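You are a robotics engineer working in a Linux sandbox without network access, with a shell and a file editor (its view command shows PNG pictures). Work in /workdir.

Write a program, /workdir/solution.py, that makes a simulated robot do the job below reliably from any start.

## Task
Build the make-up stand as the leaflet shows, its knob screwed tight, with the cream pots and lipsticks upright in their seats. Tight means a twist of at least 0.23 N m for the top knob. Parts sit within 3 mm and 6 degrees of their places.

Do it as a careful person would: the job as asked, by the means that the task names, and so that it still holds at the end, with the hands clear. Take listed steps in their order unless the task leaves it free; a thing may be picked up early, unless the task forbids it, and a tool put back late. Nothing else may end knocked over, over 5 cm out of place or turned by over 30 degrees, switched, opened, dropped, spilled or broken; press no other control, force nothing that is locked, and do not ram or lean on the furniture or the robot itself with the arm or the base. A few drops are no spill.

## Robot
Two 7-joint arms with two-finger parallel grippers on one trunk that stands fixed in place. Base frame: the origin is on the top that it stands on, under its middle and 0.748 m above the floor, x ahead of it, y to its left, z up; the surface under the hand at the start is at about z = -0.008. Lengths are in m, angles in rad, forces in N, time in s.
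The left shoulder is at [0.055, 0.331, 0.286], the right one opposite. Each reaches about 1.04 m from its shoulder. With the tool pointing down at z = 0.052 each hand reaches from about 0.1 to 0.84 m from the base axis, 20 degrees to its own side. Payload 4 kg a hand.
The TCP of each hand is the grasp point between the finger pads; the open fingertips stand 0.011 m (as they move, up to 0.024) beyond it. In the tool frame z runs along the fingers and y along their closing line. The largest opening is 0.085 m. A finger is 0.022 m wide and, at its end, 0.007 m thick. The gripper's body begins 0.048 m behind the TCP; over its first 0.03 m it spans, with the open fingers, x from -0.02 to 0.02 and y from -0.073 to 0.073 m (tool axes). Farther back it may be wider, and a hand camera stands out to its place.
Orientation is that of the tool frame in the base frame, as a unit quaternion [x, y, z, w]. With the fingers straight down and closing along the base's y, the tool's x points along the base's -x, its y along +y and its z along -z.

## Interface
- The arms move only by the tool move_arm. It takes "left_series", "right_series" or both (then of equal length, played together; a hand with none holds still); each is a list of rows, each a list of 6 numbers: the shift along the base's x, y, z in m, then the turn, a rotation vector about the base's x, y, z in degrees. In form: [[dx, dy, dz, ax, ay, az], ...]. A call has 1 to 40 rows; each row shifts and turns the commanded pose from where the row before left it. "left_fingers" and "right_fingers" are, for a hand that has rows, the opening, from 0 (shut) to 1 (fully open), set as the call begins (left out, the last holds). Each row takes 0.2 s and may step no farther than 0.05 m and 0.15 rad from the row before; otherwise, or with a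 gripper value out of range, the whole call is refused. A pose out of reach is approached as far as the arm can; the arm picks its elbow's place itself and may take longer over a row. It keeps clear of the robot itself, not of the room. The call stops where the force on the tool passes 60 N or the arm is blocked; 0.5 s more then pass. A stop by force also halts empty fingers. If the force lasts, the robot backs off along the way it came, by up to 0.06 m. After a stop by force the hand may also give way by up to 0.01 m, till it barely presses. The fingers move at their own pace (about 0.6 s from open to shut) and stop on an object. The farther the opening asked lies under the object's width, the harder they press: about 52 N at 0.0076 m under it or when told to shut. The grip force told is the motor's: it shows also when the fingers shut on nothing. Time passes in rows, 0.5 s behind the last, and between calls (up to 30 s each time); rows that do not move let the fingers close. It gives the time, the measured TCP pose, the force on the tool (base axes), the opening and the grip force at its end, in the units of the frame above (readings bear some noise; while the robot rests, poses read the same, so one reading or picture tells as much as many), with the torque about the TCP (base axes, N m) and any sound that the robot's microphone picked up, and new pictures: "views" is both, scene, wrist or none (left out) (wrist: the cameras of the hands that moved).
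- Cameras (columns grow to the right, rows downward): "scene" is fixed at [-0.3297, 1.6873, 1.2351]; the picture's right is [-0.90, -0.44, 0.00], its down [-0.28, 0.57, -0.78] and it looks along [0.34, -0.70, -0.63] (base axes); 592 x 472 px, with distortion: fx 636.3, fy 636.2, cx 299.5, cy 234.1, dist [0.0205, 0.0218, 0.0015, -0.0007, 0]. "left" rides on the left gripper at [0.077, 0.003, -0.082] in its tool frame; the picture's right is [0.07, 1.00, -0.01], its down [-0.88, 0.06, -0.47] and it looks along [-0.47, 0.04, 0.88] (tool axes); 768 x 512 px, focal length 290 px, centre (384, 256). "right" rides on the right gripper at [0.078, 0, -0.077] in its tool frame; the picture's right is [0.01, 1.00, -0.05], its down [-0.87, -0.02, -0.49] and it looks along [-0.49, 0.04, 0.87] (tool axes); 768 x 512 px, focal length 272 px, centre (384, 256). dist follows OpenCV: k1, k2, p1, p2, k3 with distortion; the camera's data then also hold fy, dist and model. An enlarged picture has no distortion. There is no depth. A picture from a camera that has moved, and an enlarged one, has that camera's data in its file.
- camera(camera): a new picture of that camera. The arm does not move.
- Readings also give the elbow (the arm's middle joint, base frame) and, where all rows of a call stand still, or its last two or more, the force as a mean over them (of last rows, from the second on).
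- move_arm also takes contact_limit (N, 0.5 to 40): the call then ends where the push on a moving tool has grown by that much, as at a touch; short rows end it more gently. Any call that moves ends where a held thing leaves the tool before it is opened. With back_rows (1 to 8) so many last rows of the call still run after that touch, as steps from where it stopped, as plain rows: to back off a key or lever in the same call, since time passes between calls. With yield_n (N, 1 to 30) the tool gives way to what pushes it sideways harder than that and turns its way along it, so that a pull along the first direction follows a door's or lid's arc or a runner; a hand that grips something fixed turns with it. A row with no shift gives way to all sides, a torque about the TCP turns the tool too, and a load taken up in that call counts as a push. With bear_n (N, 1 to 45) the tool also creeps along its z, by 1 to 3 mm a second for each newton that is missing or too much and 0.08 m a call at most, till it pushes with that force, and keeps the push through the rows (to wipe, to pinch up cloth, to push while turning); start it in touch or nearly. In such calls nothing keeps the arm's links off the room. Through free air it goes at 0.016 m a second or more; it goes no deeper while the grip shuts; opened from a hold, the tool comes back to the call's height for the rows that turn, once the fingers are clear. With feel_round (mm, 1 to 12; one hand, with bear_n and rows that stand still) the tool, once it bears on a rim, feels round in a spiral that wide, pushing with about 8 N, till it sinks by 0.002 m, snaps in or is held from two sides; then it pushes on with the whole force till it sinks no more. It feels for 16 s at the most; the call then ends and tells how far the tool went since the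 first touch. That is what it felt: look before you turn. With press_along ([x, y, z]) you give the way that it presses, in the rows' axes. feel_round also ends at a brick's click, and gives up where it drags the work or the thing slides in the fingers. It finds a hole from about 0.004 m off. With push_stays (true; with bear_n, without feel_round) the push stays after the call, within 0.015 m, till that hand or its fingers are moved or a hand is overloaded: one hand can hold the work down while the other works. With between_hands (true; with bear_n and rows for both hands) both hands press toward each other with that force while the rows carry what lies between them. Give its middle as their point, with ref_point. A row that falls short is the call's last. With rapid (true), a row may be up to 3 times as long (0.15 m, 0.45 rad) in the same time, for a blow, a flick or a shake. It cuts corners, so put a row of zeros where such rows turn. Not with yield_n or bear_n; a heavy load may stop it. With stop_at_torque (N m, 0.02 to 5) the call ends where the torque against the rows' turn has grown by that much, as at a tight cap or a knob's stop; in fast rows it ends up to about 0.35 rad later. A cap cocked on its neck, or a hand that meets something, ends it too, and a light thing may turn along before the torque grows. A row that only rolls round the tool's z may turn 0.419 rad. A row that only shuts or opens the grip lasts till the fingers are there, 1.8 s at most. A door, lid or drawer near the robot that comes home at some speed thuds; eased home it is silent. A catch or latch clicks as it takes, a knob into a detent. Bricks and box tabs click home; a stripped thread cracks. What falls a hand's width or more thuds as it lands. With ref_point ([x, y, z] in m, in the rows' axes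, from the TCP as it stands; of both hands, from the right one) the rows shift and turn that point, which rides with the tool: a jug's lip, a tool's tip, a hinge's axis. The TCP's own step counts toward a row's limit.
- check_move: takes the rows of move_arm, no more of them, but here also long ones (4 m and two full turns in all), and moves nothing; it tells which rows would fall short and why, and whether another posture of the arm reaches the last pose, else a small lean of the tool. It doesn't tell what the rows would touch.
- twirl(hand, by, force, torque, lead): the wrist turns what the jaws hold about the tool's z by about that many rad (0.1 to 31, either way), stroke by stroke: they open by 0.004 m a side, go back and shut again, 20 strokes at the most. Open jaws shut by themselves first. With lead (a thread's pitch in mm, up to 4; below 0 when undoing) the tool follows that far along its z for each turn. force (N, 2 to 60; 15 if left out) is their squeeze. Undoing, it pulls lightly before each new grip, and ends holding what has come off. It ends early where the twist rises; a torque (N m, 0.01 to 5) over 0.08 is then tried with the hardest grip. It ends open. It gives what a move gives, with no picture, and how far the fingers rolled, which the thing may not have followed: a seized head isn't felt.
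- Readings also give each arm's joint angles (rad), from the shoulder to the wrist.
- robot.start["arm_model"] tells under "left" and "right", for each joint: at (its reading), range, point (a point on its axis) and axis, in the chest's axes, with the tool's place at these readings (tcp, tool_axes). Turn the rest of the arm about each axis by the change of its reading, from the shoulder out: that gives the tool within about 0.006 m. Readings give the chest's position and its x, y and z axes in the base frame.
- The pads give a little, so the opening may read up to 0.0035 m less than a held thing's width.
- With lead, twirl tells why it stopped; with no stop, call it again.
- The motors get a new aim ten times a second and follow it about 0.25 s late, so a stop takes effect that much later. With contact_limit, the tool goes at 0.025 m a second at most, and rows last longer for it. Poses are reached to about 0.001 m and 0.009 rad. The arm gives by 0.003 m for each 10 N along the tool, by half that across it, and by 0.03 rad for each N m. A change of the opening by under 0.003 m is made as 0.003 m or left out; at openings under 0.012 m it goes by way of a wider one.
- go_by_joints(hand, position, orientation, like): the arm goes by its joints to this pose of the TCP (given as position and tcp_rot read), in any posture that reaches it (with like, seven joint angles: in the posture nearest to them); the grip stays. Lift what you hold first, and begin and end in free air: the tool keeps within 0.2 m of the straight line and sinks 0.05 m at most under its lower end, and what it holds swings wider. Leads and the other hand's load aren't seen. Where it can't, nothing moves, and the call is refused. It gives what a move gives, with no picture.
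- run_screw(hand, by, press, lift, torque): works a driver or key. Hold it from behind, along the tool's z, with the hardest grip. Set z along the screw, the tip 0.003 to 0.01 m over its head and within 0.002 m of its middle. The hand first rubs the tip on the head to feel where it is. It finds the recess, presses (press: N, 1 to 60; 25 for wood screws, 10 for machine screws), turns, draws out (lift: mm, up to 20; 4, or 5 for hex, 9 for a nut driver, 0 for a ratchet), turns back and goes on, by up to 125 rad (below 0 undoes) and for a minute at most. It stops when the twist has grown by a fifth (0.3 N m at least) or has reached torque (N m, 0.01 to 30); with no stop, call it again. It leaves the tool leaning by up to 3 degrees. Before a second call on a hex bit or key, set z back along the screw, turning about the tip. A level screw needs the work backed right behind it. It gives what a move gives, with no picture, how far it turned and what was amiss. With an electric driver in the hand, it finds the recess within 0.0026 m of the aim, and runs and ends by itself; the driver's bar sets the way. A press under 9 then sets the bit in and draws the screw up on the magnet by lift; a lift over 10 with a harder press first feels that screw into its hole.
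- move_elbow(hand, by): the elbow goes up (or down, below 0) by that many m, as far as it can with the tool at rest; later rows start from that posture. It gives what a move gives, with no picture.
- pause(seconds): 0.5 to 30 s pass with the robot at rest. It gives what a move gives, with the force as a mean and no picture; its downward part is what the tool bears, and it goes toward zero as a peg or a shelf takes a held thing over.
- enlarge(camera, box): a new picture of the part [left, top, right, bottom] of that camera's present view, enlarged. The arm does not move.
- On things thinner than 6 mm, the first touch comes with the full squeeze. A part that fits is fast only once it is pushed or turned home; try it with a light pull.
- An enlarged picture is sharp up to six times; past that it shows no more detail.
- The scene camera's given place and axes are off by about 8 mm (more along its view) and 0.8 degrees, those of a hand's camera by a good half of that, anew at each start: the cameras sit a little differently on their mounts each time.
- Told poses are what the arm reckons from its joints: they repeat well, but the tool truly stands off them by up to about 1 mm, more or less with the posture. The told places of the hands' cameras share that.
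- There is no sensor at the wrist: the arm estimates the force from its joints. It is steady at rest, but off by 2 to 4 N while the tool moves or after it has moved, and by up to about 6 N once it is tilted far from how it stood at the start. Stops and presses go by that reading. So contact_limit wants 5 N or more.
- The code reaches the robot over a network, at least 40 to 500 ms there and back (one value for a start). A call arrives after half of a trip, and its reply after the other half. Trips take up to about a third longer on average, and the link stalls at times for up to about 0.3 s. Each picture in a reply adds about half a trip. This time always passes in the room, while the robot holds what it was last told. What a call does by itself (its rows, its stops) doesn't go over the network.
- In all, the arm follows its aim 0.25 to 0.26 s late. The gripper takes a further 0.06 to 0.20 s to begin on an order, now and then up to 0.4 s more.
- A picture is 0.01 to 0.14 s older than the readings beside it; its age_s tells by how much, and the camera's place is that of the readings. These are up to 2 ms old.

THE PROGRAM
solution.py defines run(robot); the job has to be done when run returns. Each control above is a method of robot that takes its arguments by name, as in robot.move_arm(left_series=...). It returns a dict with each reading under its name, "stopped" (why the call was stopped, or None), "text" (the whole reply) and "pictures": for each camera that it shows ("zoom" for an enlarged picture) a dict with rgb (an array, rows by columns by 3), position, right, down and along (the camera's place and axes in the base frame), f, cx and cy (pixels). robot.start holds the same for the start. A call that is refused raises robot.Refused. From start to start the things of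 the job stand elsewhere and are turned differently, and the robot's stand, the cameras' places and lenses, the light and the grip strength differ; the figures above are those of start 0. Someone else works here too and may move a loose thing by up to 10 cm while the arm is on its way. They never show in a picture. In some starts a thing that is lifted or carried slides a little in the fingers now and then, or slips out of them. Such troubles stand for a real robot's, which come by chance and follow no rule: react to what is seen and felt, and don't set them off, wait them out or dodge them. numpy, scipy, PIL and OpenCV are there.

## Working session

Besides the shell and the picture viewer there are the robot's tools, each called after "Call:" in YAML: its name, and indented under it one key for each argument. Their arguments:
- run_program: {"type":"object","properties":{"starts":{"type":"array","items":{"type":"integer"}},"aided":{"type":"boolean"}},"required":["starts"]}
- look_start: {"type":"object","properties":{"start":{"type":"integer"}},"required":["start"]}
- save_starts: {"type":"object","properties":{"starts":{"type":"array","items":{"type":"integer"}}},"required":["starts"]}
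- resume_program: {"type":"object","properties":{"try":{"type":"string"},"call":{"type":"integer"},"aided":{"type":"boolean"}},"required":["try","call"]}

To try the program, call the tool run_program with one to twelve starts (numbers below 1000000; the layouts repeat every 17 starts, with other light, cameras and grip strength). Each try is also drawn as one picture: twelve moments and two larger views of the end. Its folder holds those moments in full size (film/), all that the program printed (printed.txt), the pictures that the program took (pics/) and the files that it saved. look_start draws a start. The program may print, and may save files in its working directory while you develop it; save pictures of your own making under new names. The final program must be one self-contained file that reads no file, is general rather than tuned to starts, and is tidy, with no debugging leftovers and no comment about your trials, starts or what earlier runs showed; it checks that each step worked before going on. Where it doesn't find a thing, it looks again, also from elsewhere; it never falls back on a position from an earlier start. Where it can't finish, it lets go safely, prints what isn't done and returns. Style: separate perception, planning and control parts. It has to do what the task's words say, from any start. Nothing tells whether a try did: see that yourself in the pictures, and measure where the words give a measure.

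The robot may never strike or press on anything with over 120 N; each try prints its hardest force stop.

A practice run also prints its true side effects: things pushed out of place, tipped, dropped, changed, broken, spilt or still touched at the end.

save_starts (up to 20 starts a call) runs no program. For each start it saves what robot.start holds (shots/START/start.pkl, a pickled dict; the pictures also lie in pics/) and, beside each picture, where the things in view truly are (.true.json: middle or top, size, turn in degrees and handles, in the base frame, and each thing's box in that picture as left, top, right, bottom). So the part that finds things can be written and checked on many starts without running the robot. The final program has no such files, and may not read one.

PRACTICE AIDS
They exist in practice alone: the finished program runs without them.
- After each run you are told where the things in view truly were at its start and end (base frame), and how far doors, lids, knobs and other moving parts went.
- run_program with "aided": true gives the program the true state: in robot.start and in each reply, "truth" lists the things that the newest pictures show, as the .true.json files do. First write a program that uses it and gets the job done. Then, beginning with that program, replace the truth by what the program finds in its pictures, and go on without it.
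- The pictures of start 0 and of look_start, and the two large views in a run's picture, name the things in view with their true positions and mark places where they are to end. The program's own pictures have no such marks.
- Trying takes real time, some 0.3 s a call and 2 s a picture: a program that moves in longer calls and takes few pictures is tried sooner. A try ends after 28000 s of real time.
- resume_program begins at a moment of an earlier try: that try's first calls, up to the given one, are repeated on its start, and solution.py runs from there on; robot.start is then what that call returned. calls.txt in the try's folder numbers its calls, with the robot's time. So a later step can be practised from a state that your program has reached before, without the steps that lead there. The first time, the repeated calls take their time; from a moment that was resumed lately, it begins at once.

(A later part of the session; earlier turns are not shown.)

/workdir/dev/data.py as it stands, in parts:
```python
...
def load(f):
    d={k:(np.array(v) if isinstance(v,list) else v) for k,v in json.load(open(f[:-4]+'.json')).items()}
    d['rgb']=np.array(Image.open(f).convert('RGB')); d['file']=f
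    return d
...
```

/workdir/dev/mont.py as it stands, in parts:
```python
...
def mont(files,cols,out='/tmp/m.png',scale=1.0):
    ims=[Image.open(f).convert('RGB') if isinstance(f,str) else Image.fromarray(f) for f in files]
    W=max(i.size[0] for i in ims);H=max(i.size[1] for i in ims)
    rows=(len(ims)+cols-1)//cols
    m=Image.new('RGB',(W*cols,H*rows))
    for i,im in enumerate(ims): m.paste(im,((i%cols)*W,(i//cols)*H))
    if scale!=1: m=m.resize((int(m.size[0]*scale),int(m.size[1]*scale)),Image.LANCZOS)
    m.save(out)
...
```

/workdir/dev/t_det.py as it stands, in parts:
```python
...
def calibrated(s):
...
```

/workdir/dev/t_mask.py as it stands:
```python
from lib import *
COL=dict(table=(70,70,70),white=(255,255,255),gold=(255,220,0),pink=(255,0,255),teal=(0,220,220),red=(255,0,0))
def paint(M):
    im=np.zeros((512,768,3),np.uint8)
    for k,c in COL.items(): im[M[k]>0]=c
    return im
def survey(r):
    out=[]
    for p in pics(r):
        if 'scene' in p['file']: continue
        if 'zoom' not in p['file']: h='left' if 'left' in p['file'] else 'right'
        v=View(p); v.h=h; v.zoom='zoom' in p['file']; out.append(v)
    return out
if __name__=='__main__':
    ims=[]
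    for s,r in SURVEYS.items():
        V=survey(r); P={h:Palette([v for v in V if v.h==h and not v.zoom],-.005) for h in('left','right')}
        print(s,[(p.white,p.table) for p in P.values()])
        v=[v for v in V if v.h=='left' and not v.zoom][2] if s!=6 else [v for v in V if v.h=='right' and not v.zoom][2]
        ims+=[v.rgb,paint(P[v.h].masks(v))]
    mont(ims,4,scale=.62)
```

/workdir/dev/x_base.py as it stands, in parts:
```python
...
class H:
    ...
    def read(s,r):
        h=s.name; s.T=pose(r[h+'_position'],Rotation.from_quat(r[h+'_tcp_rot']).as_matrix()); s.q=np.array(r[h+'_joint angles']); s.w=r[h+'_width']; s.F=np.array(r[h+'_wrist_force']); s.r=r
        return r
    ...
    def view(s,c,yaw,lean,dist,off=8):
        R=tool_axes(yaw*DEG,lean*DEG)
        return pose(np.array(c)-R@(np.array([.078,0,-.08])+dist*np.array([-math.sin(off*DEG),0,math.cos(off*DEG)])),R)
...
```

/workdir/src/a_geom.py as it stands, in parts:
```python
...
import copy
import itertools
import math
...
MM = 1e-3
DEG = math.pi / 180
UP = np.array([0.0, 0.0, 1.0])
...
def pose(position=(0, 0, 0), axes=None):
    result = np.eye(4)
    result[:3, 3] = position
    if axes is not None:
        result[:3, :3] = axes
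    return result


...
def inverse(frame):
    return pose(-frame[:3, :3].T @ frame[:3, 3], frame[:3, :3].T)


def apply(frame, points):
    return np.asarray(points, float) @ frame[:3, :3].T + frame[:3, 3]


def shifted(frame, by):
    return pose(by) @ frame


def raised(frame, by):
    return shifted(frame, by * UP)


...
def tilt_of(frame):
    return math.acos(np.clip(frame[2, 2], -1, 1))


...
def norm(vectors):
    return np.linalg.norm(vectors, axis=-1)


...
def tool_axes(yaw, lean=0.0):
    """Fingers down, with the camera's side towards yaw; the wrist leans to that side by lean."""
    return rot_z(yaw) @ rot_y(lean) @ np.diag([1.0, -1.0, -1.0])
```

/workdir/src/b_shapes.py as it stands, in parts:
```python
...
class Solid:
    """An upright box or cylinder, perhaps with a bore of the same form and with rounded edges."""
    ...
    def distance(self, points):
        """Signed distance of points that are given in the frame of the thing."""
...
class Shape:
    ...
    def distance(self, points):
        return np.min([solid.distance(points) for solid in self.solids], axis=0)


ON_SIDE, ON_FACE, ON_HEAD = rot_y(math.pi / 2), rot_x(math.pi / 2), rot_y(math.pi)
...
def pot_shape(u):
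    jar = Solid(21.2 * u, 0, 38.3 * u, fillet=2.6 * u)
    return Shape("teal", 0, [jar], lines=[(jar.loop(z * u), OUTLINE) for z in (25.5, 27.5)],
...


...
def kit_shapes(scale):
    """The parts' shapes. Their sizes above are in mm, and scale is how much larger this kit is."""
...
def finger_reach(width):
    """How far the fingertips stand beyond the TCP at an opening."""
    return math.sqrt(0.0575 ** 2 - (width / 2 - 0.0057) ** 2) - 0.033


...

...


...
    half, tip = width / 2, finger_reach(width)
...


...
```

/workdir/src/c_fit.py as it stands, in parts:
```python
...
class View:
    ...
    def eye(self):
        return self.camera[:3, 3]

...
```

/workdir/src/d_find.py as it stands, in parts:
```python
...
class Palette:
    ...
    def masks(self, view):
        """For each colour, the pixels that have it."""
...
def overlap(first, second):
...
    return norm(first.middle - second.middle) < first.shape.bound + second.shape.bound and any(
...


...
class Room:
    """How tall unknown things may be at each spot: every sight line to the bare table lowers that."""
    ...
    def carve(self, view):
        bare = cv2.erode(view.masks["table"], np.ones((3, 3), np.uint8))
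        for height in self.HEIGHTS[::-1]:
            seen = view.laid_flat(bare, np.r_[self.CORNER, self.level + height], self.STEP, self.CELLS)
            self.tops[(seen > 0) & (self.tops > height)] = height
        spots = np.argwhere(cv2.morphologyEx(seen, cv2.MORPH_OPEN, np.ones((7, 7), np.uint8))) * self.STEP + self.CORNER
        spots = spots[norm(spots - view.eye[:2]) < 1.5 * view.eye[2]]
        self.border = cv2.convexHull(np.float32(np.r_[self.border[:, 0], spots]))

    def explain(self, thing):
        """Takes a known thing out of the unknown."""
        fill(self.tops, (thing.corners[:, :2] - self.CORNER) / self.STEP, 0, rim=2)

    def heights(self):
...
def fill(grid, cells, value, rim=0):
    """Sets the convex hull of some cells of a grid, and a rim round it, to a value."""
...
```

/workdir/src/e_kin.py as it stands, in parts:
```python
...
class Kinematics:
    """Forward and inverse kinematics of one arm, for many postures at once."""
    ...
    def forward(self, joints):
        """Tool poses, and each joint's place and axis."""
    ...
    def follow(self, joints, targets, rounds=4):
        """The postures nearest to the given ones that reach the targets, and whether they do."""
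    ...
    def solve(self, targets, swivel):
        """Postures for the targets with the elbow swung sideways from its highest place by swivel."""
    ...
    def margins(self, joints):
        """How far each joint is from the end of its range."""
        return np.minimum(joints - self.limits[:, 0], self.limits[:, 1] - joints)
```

View /tmp/m.png

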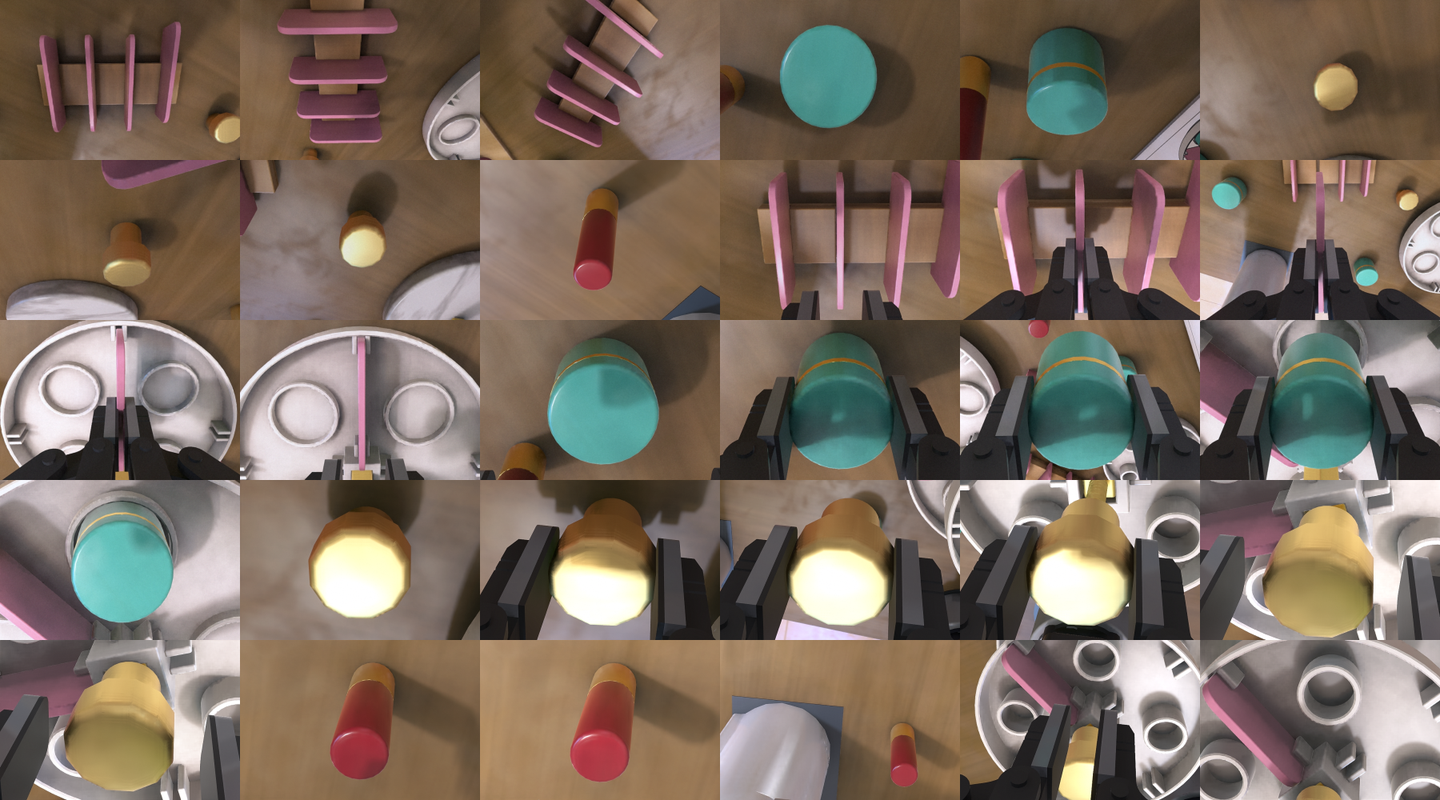

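```bash
cd /workdir && python - <<'E'
s=open('src/d_find.py').read()
s=s.replace('''    """Whether two things claim the same room."""
    return norm(first.middle - second.middle) < first.shape.bound + second.shape.bound and any(
        one.distance(apply(other.pose, other.shape.core)).min() < MM for one, other in ((first, second), (second, first)))
''','''    """Whether two things claim the same room, or nearly so if they have the same colour."""
    least = 7 * MM if first.shape.colour == second.shape.colour else 0
    return norm(first.middle - second.middle) < first.shape.bound + second.shape.bound and any(
        one.distance(apply(other.pose, other.shape.core)).min() < least for one, other in ((first, second), (second, first)))
''')
open('src/d_find.py','w').write(s)
s=open('src/b_shapes.py').read()
s=s.replace("patch=Solid(21.2 * u, 20 * u, jar.top).corners, tipped=[ON_SIDE, ON_HEAD])","patch=Solid(21.2 * u, 20 * u, jar.top).corners, tipped=[ON_SIDE])")
s=s.rstrip('\n')+'''


def packed(low, high, radius):
    """Balls, as rows of x, y, z and radius, that cover a box."""
    low, high = np.sort([low, high], axis=0)
    inset = np.minimum(0.8 * radius, (high - low) / 2)
    rows = [np.linspace(a, b, math.ceil((b - a) / (1.2 * radius) - 1e-6) + 1) for a, b in zip(low + inset, high - inset)]
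    return np.array([(*centre, radius) for centre in itertools.product(*rows)])


def hand_balls(width):
    """The hand with its camera and wrist at an opening, as balls in the tool's frame."""
    half, tip = width / 2, finger_reach(width)
    links = 0.062 + 0.33 * half
    finger = np.vstack([packed((-0.011, half, tip - 0.007), (0.011, half + 0.007, tip), 0.004),
                        packed((-0.011, half, tip - 0.04), (0.011, half + 0.013, tip - 0.006), 0.007),
                        packed((-0.014, half + 0.003, tip - 0.06), (0.014, half + 0.031, tip - 0.037), 0.013),
                        packed((-0.02, 0.022, -0.08), (0.02, links, tip - 0.056), 0.018)])
    return np.vstack([finger, finger * [1, -1, 1, 1],
                      packed((-0.02, -0.022, -0.07), (0.02, 0.022, -0.048), 0.014),
                      packed((-0.02, -0.045, -0.1), (0.02, 0.045, -0.065), 0.025),
                      packed((-0.055, -0.017, -0.119), (-0.031, 0.017, -0.082), 0.015),
                      packed((0.065, -0.021, -0.114), (0.098, 0.021, -0.083), 0.016),
                      packed((0.03, -0.045, -0.163), (0.082, 0.045, -0.12), 0.027),
                      [(0, 0, z, radius) for z, radius in zip(np.linspace(-0.125, -0.31, 6), np.linspace(0.044, 0.06, 6))]])


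def thing_balls(thing, tool):
    """A held thing as balls in the tool's frame."""
    shape = thing.shape
    radius = max(min(*shape.half, shape.height / 2, 0.015), 0.006) * 1.25
    balls = packed((*-shape.half, 0), (*shape.half, shape.height), radius)
    balls = balls[shape.distance(balls[:, :3]) < radius]
    return np.c_[apply(inverse(tool) @ thing.pose, balls[:, :3]), balls[:, 3]]


'''
open('src/b_shapes.py','w').write(s)
E
cat > src/f_space.py <<'E'
# =====================================================================================
# Planning: free room, postures and routes
# =====================================================================================

# The robot's camera mast, as rods of (one end, the other, radius).
MAST = [((0, 0, 0), (0, 0, 0.03), 0.053), ((-0.1, 0, 0.08), (0.045, 0, 0.08), 0.033), ((0, 0, 0.09), (-0.27, 0, 1.09), 0.028)]


class Space:
    """The room left free by what stands on the table, known or not, and by rods that stand for the robot.

    It is kept as maps of the greatest height within several distances of each spot.
    """

    STEP, UNIT = Room.STEP / 2, 0.1 * MM
    RINGS = np.array([0, 1, 2, 3, 4, 6, 8, 10, 13, 16, 20, 25, 31, 38, 46])

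    def __init__(self, room, things, rods=()):
        self.rods = list(rods)
        heights = np.int16((room.heights() + room.level) / self.UNIT).repeat(2, 0).repeat(2, 1)
        for thing in things:
            for solid in thing.shape.solids:
                self._stamp(heights, thing.pose, solid)
        maps = [heights]
        for inner, ring in zip(self.RINGS, self.RINGS[1:]):
            source, more = (heights, ring) if ring <= 4 else (maps[-1], ring - inner)
            maps.append(cv2.dilate(source, np.uint8(np.hypot(*np.mgrid[-more:more + 1, -more:more + 1]) <= more + 0.3)))
        self.maps = np.stack(maps, axis=-1)

    def _stamp(self, heights, frame, solid):
        corners = apply(frame, solid.corners)
        cells = (corners[:, :2] - Room.CORNER) / self.STEP
        low = np.maximum(cells.min(0).astype(int), 0)
        window = heights[low[0]:max(int(cells[:, 0].max()) + 2, 0), low[1]:max(int(cells[:, 1].max()) + 2, 0)]
        if not window.size:
            return
        if tilt_of(frame) < 3 * DEG:
            spots = (np.moveaxis(np.indices(window.shape), 0, -1) + low) * self.STEP + Room.CORNER
            spots = np.concatenate([spots, np.full((*window.shape, 1), corners[:, 2].mean())], axis=-1)
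            inside = solid.distance(apply(inverse(frame), spots)) < 0
        else:
            inside = fill(np.zeros(window.shape, np.uint8), cells - low, 1) > 0
        window[inside] = np.maximum(window[inside], corners[:, 2].max() / self.UNIT)

    def with_rods(self, rods):
        space = copy.copy(self)
        space.rods = self.rods + list(rods)
        return space

    def tops(self, points):
        """The greatest height within each of the rings round the points."""
        cells = np.clip(((points[..., :2] - Room.CORNER) / self.STEP).round(), 0, np.array(self.maps.shape[:2]) - 1).astype(int)
        return self.maps[cells[..., 0], cells[..., 1]] * np.float32(self.UNIT)

    def top_within(self, points, distance):
        return self.tops(points)[..., min(np.searchsorted(self.RINGS * self.STEP, distance), len(self.RINGS) - 1)]

    def clearance(self, centres, radii):
        """The least gap that each set of balls leaves."""
        above = np.maximum(np.float32(centres[..., 2:]) - self.tops(centres), 0)
        gaps = np.sqrt((above ** 2 + np.float32(np.r_[0, self.RINGS[:-1] + 0.5] * self.STEP) ** 2).min(-1))
        for start, end, radius in self.rods:
            along, away = np.subtract(end, start), centres - start
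            share = np.clip(away @ along / (along @ along), 0, 1)
            gaps = np.minimum(gaps, norm(away - share[..., None] * along) - radius)
        return (gaps - radii).min(-1)

    def hand_clearance(self, tools, balls):
        return self.clearance(balls[:, :3] @ tools[:, :3, :3].transpose(0, 2, 1) + tools[:, None, :3, 3], balls[:, 3])


def crowding(gaps, least, ample):
    """A cost that grows from nothing at an ample gap to one at the least, and is endless below that."""
    return np.where(gaps < least, np.inf, np.clip((ample - gaps) / (ample - least), 0, 1) ** 2)


class Reach:
    """Where an arm can go in a space with a hand and load that are given as balls."""

    SWIVELS = (0, 0.35, -0.35, 0.7, -0.7)
    LEAST_MARGINS = np.array([0.15, 0.06, 0.15, 0.05, 0.15, 0.06, 0.2])
    RUNG, CEILING = 0.04, 0.5

    def __init__(self, kinematics, space, balls):
        self.kinematics, self.space, self.balls = kinematics, space, balls

    def _arm_clearance(self, places):
        shoulder, elbow, wrist = self.kinematics.shoulder, places[:, None, 3], places[:, None, 5]
        upper = shoulder + np.linspace(0.5, 1, 5)[:, None] * (elbow - shoulder)
        lower = elbow + np.linspace(0.15, 1, 6)[:, None] * (wrist - elbow)
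        return self.space.clearance(np.concatenate([upper, lower], axis=1), 0.068)

    def clearance(self, joints):
        tools, places, _ = self.kinematics.forward(joints)
        return np.minimum(self._arm_clearance(places), self.space.hand_clearance(tools, self.balls))

    def _strain(self, joints):
        """A cost for being near the joints' limits, a stretched elbow or wrist, or obstacles with the arm."""
        return crowding(self.kinematics.margins(joints), self.LEAST_MARGINS, self.LEAST_MARGINS + 0.25).sum(1) + \
            crowding(joints[:, 3], 0.3, 0.7) + crowding(np.abs(joints[:, 5]), 0.15, 0.4) + \
            crowding(self._arm_clearance(self.kinematics.forward(joints)[1]), 0.012, 0.04)

    def postures(self, targets, rise=0.0, least=MM):
        """The best posture for each tool pose from which the tool can also go up by rise, and its cost."""
        room = 2 * crowding(self.space.hand_clearance(targets, self.balls), least, least + 0.012)
        joints, costs = np.zeros((len(targets), 7)), np.full(len(targets), np.inf)
        for swivel in self.SWIVELS:
            index = np.flatnonzero(room + abs(swivel) < costs)
            if not len(index):
                continue
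            low, reached = self.kinematics.solve(targets[index], swivel)
            cost = room[index] + abs(swivel) + np.where(reached, self._strain(low), np.inf)
            if rise:
                high, reached = self.kinematics.follow(low, raised(targets[index], rise), 5)
                cost += np.where(reached & (np.abs(high - low).max(1) < 1.2), self._strain(high) / 2, np.inf)
            better = cost < costs[index]
            joints[index[better]], costs[index[better]] = low[better], cost[better]
        return joints, costs

    def straight(self, joints, shift, least=MM):
        """The posture after a straight move of the tool, or None if the arm cannot make it."""
        tool, joints = self.kinematics.forward(joints[None])[0], joints[None]
        least = min(least, self.clearance(joints)[0] - MM)
        for share in np.linspace(0, 1, math.ceil(norm(shift) / 0.02) + 1)[1:]:
            joints, reached = self.kinematics.follow(joints, shifted(tool, share * shift), 2)
            if not reached[0] or self.kinematics.margins(joints).min() < 0.02 or joints[0, 3] < 0.2 or \
                    self.clearance(joints)[0] < least:
                return None
        return joints[0]

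    def _ladder(self, joints):
        """The posture and those straight above it."""
        rungs = [joints]
        for _ in np.arange(self.kinematics.forward(joints[None])[0][0, 2, 3] + self.RUNG, self.CEILING, self.RUNG):
            higher = self.straight(rungs[-1], self.RUNG * UP)
            if higher is None:
                break
            rungs.append(higher)
        return rungs

    def _free(self, start, end, least):
        shares = np.linspace(0, 1, int(np.abs(end - start).max() / 0.05) + 3)[:, None]
        return all(self.clearance(start + part * (end - start)).min() > least for part in (shares[::4], shares))

    def route(self, start, end, detours=()):
        """Postures that lead from above start to above end by turning the joints evenly, or None."""
        ups, downs = self._ladder(start), self._ladder(end)
        for by_way_of, least in itertools.product([[]] + [[each] for each in detours], (0.022, 0.008)):
            firsts, lasts = ([(i, rungs[i]) for i in np.flatnonzero(self.clearance(np.array(rungs)) > least)]
                             for rungs in (ups, downs))
            for (_, first), (_, last) in sorted(itertools.product(firsts, lasts), key=lambda pair: pair[0][0] + pair[1][0]):
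                way = [first, *by_way_of, last]
                if all(self._free(one, other, least) for one, other in zip(way, way[1:])):
                    return way
        return None


def arm_rods(kinematics, joints):
    """An arm at a posture, as rods."""
    tool, places, _ = (value[0] for value in kinematics.forward(joints[None]))
    palm, camera, tips = apply(tool, [(0, 0, -0.07), (0.07, 0, -0.125), (0, 0, -0.01)])
    return [(kinematics.shoulder, places[3], 0.075), (places[3], places[5], 0.068), (places[5], palm, 0.075),
            (palm, camera, 0.055), (palm, tips, 0.05)]


E
sed -i 's/^import itertools/import copy\nimport itertools/' src/a_geom.py
cat > /tmp/t.py <<'E'
import sys; sys.path.insert(0,'/workdir/dev')
from t_det import *
ims=[]
for s in (1,3,6,7):
    V,sc,z,T=calibrated(s); K=kit_shapes(sc)
    R=Room(z,[[0,0,0],[.1,.1,0],[.1,0,0]]); t0=time.time()
    for v in V: R.carve(v)
    print('carve',(time.time()-t0)/len(V))
    H=R.heights(); ims.append(cv2.applyColorMap(np.uint8(np.sqrt(np.clip(H/.4,0,1))*255),cv2.COLORMAP_TURBO)[::-1,::-1,::-1].copy())
    t0=time.time(); S=Space(R,T,MAST); print('space',time.time()-t0)
st=pickle.load(open('shots/7/start.pkl','rb')); kin=Kinematics(st['arm_model']['left'],pose(st['chest position'],np.array(st['chest axes']).T))
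B=hand_balls(.05); print(len(B),[len(thing_balls(t,np.eye(4))) for t in T])
r=Reach(kin,S,B); TT=np.array([pose((.35,.25,.06),tool_axes(y,l)) for y in np.arange(24)*15*DEG for l in np.arange(-3,4)*15*DEG])
t0=time.time(); q,c=r.postures(TT,.1); print(time.time()-t0,np.isfinite(c).sum(),c.min())
t0=time.time(); w=r.route(np.array(st['left_joint angles']),q[c.argmin()]); print(time.time()-t0,w)
mont(ims,2,scale=1.2)
E
python /tmp/t.py
```

```text
carve 0.022002779520474948
space 0.07431340217590332
carve 0.02343314427595872
space 0.0429377555847168
carve 0.022929796805748574
space 0.042360782623291016
carve 0.023285893293527458
space 0.042215585708618164
156 [124, 154, 98, 5, 45, 45, 45, 45, 28, 28, 28, 28, 8, 5, 8, 5]
0.04190325736999512 90 0.0
0.04038238525390625 [array([ 0.232,  0.312,  0.552,  1.513, -0.166,  1.361, -2.812]), array([ 0.215,  0.41 ,  0.006,  1.995, -0.067,  0.994, -0.164])]
```

View /tmp/m.png

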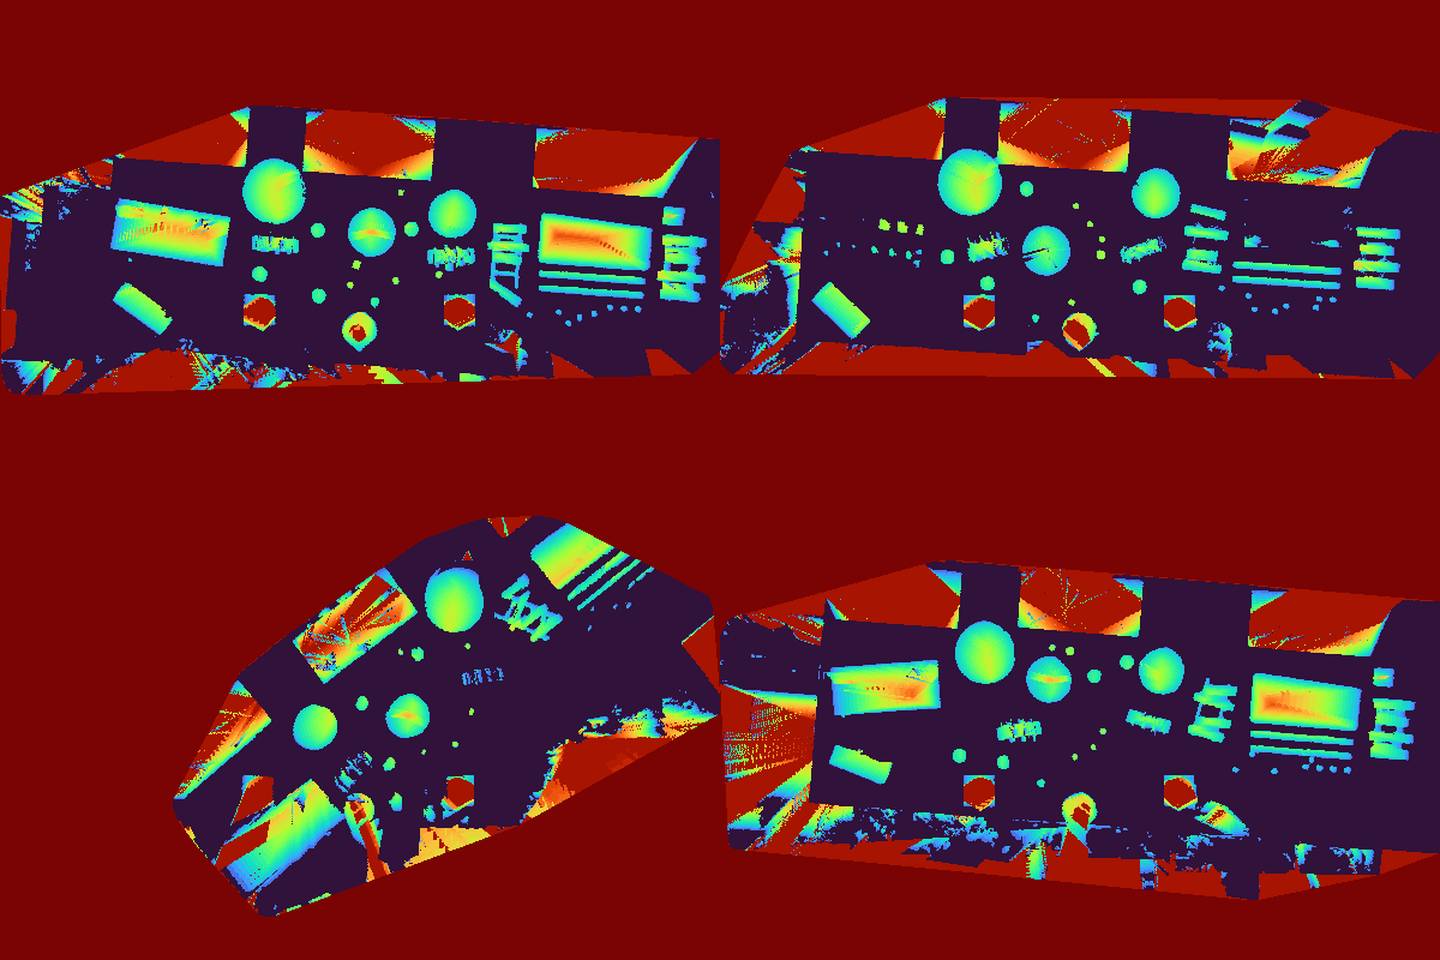

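```bash
cd /workdir && python - <<'E'
s=open('src/d_find.py').read()
s=s.replace('''        bare = cv2.erode(view.masks["table"], np.ones((3, 3), np.uint8))
''','''        _, labels, sizes, _ = cv2.connectedComponentsWithStats(cv2.erode(view.masks["table"], np.ones((3, 3), np.uint8)))
        bare = np.uint8((labels > 0) & (sizes[labels, cv2.CC_STAT_AREA] > 2000))
''')
s=s.replace('''    def explain(self, thing):
        """Takes a known thing out of the unknown."""
        fill(self.tops, (thing.corners[:, :2] - self.CORNER) / self.STEP, 0, rim=2)
''','''    def explain(self, corners):
        """Takes a known thing out of the unknown."""
        fill(self.tops, (corners[:, :2] - self.CORNER) / self.STEP, 0, rim=2)
''')
open('src/d_find.py','w').write(s)
E
grep -n "stopped\|heard" runs/009_start12/log.txt | head -5; sed -n 1,40p runs/009_start12/log.txt | cut -c1-200
```

```text
1:['stopped', 'text', 'time_s', 'left_position', 'left_tcp_rot', 'left_wrist_force', 'left_moment', 'left_width', 'left_gripper_force', 'left_joint angles', 'left_elbow', 'right_position', 'right_tcp_rot', 'right_wrist_force', 'right_moment', 'right_width', 'right_gripper_force', 'right_joint angles', 'right_elbow', "left joints allow a turn about the tool's z of", 'chest position', 'chest axes', 'truth', 'pictures', 'arm_model']
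16:go left 76.2 err [ 0.203 -0.573  6.177] [-1. -2. -3.] F [-0.1 -0.3 -1.8] [0.18, 0.02, 0.14] w 0.004 77.1 stopped in row 2 (left hand): the force on the tool changed by as much as was asked; the commanded pose now lies on the row's line, as far along as the tool got ["stopped in row 2 (left hand): the force on the tool changed by as much as was asked; the commanded pose now lies on the row's line, as far along as the tool got"]
28:go left 90.2 err [0.283 0.253 0.48 ] [ 2.  1. -4.] F [-0.2 -1.5  3.1] [0.31, -0.14, 0.08] w 0.0387 13.5 None ['heard: crack']
35:go left 99.1 err [-0.054  0.055 13.737] [-4. -0.  1.] F [-0.9  0.4 -3.6] [-0.02, -0.01, 0.28] w 0.0387 13.4 stopped in row 2 (left hand): the force on the tool changed by as much as was asked; the commanded pose now lies on the row's line, as far along as the tool got ["stopped in row 2 (left hand): the force on the tool changed by as much as was asked; the commanded pose now lies on the row's line, as far along as the tool got"]
54:go left 123.6 err [-0.3   -0.1    4.967] [-0.  2.  2.] F [-1.4 -1.6  1.4] [0.22, -0.03, 0.25] w 0.0229 64.5 stopped in row 7 (left hand): the force on the tool changed by as much as was asked; the commanded pose now lies on the row's line, as far along as the tool got ["stopped in row 7 (left hand): the force on the tool changed by as much as was asked; the commanded pose now lies on the row's line, as far along as the tool got"]
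['stopped', 'text', 'time_s', 'left_position', 'left_tcp_rot', 'left_wrist_force', 'left_moment', 'left_width', 'left_gripper_force', 'left_joint angles', 'left_elbow', 'right_position', 'right_tcp_ro
===== long
go left 52.2 err [-0.4  0.6  0.1] [0. 0. 0.] F [-2.1 -1.  -1.6] [0.12, -0.2, 0.17] w 0.0189 0.0 None []
swing left 56.3 err [ 0.5 -0.4 -0.5] [2. 0. 4.] F [-0.4 -0.4 -1.6] [-0.03, 0.04, 0.11] w 0.0189 0.1 None []
go left 57.9 err [-0.3    0.3    0.413] [2. 2. 2.] F [-1.1 -3.2 -0.1] [0.35, -0.04, 0.14] w 0.0189 0.0 None []
FIT long0 q 1.00 n 261 d [-0.086  0.33   0.109] rot deg [ 0.28   0.087 -0.018] sd [0.139 0.054 0.254 1.286 2.827 0.634]
go left 59.2 err [-0.114  0.37   0.213] [2. 2. 4.] F [ 0.3 -1.6 -0.9] [0.28, 0.13, 0.16] w 0.0189 0.1 None []
go left 60.7 err [-0.714  0.37   0.413] [2. 2. 2.] F [ 0.9 -1.2 -0.9] [0.26, 0.26, 0.16] w 0.0189 0.2 None []
go left 62.1 err [-0.614  0.27   0.513] [2. 2. 2.] F [ 1.  -1.3 -0.8] [0.26, 0.26, 0.16] w 0.004 77.9 None []
FIT long1 q 0.89 n 116 d [1.932 1.313 2.287] rot deg [ 0.571 -1.151 -0.086] sd [ 0.663  0.204  0.749  5.843 19.641  3.091]
go left 64.4 err [-0.314  0.27  -0.1  ] [2. 2. 4.] F [-1.  -1.7 -3. ] [0.11, -0.03, 0.25] w 0.004 77.8 None []
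FIT long2 q 0.98 n 116 d [-2.107 -0.642 -2.16 ] rot deg [-0.337  0.158 -0.114] sd [ 0.319  0.111  0.477  5.535 17.724  2.254]
swing left 71.9 err [-0.097  0.027 -0.2  ] [-1. -2. -3.] F [-2.3 -0.3 -1.8] [0.01, -0.24, 0.16] w 0.004 78.1 None []
go left 73.7 err [ 0.103  0.627 -0.523] [-1. -2. -3.] F [ 1.3 -1.  -1.8] [0.1, 0.3, 0.09] w 0.004 77.6 None []
FIT long3 q 1.00 n 111 d [-0.136  0.379 -0.028] rot deg [ 0.91   0.393 -0.095] sd [ 0.072  0.245  0.462 18.079  2.573  2.316]
go left 76.2 err [ 0.203 -0.573  6.177] [-1. -2. -3.] F [-0.1 -0.3 -1.8] [0.18, 0.02, 0.14] w 0.004 77.1 stopped in row 2 (left hand): the force on the tool changed by as much as was asked; the comman
bottom at 23.321593722196166 goal 21.144
go left 77.4 err [-0.2  0.9  0.1] [0. 0. 0.] F [ 0.4 -0.3 -1.5] [0.18, 0.1, 0.21] w 0.018 0.0 None []
go left 78.5 err [-0.3  0.9 -0.1] [-1. -2. -0.] F [-0.3 -0.2 -2.1] [0.04, 0.06, 0.1] w 0.018 0.1 None []
FIT long4 q 0.92 n 261 d [-0.452  2.059  4.63 ] rot deg [ 0.729  0.359 -0.193] sd [ 0.058  0.342  0.505 19.387  3.071  0.722]
===== pot
go left 80.1 err [-0.4  0.9 -0.2] [-1. -2. -0.] F [-0.8 -1.9 -1.4] [0.29, -0.11, 0.14] w 0.0608 0.1 None []
swing left 84.0 err [ 0.4  0.5 -0.6] [2. 4. 4.] F [ 0.8 -2.4 -0.3] [0.37, 0.24, 0.06] w 0.0608 0.0 None []
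go left 85.6 err [ 0.    0.1  -0.62] [ 2.  1. -4.] F [-0.5 -1.8 -1. ] [0.29, 0.09, 0.14] w 0.0608 0.0 None []
FIT pot0 q 0.99 n 213 d [ 0.317 -0.453 -0.599] rot deg [-0.115  0.08   0.448] sd [ 0.04   0.054  0.141  2.053  2.058 22.53 ]
go left 86.9 err [-0.017 -0.047 -0.32 ] [ 2.  1. -4.] F [-0.1 -1.  -0.3] [0.12, 0.01, 0.12] w 0.0608 0.1 None []
go left 88.6 err [-0.017  0.353 -0.52 ] [ 2.  1. -4.] F [-0.4 -1.5  0.5] [0.29, -0.11, 0.12] w 0.0608 0.0 None []
go left 90.2 err [0.283 0.253 0.48 ] [ 2.  1. -4.] F [-0.2 -1.5  3.1] [0.31, -0.14, 0.08] w 0.0387 13.5 None ['heard: crack']
FIT pot1 q 0.45 n 133 d [-1.167 -1.673 -1.985] rot deg [-0.885  0.788  0.014] sd [ 0.129  0.185  0.237  6.787  7.485 28.359]
go left 92.5 err [ 0.183 -0.347  0.4  ] [ 2.  1. -4.] F [ 0.2 -2.  -0.5] [0.31, 0.23, 0.21] w 0.0387 13.5 None []
FIT pot2 q 0.48 n 135 d [-0.299 -0.055 -0.216] rot deg [ 0.195  0.179 -0.17 ] sd [ 0.117  0.189  0.249  6.946  6.767 28.326]
swing left 95.1 err [-0.754 -0.445  0.   ] [-1. -3.  1.] F [-0.7 -1.7 -2.1] [0.25, -0.03, 0.12] w 0.0387 13.1 None []
go left 96.9 err [-0.254  0.055 -0.163] [2. 1. 3.] F [-0.7 -0.9  0. ] [0.16, -0.01, 0.23] w 0.0387 13.0 None []
FIT pot3 q 0.51 n 136 d [-1.24  -0.651 -1.67 ] rot deg [ 0.86   1.031 -0.163] sd [ 0.12   0.138  0.224  5.483  6.223 28.307]
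go left 99.1 err [-0.054  0.055 13.737] [-4. -0.  1.] F [-0.9  0.4 -3.6] [-0.02, -0.01, 0.28] w 0.0387 13.4 stopped in row 2 (left hand): the force on the tool changed by as much as was asked; the com
bottom at 30.881719090425495 goal 21.144
go left 100.5 err [ 0.1 -0.1  0. ] [0. 0. 0.] F [-1.2  0.1 -3. ] [-0.02, -0.02, 0.26] w 0.0605 0.1 None []
go left 101.7 err [ 0.2  0.1 -0.3] [ 3. -1.  0.] F [-1.8 -0.1  0. ] [0.13, -0.22, 0.07] w 0.0605 0.1 None []
FIT pot4 q 0.64 n 213 d [-0.936 -1.144 -5.889] rot deg [-0.19   0.114 -0.206] sd [ 0.067  0.106  0.419  4.213  4.208 25.795]
===== sleeve
```

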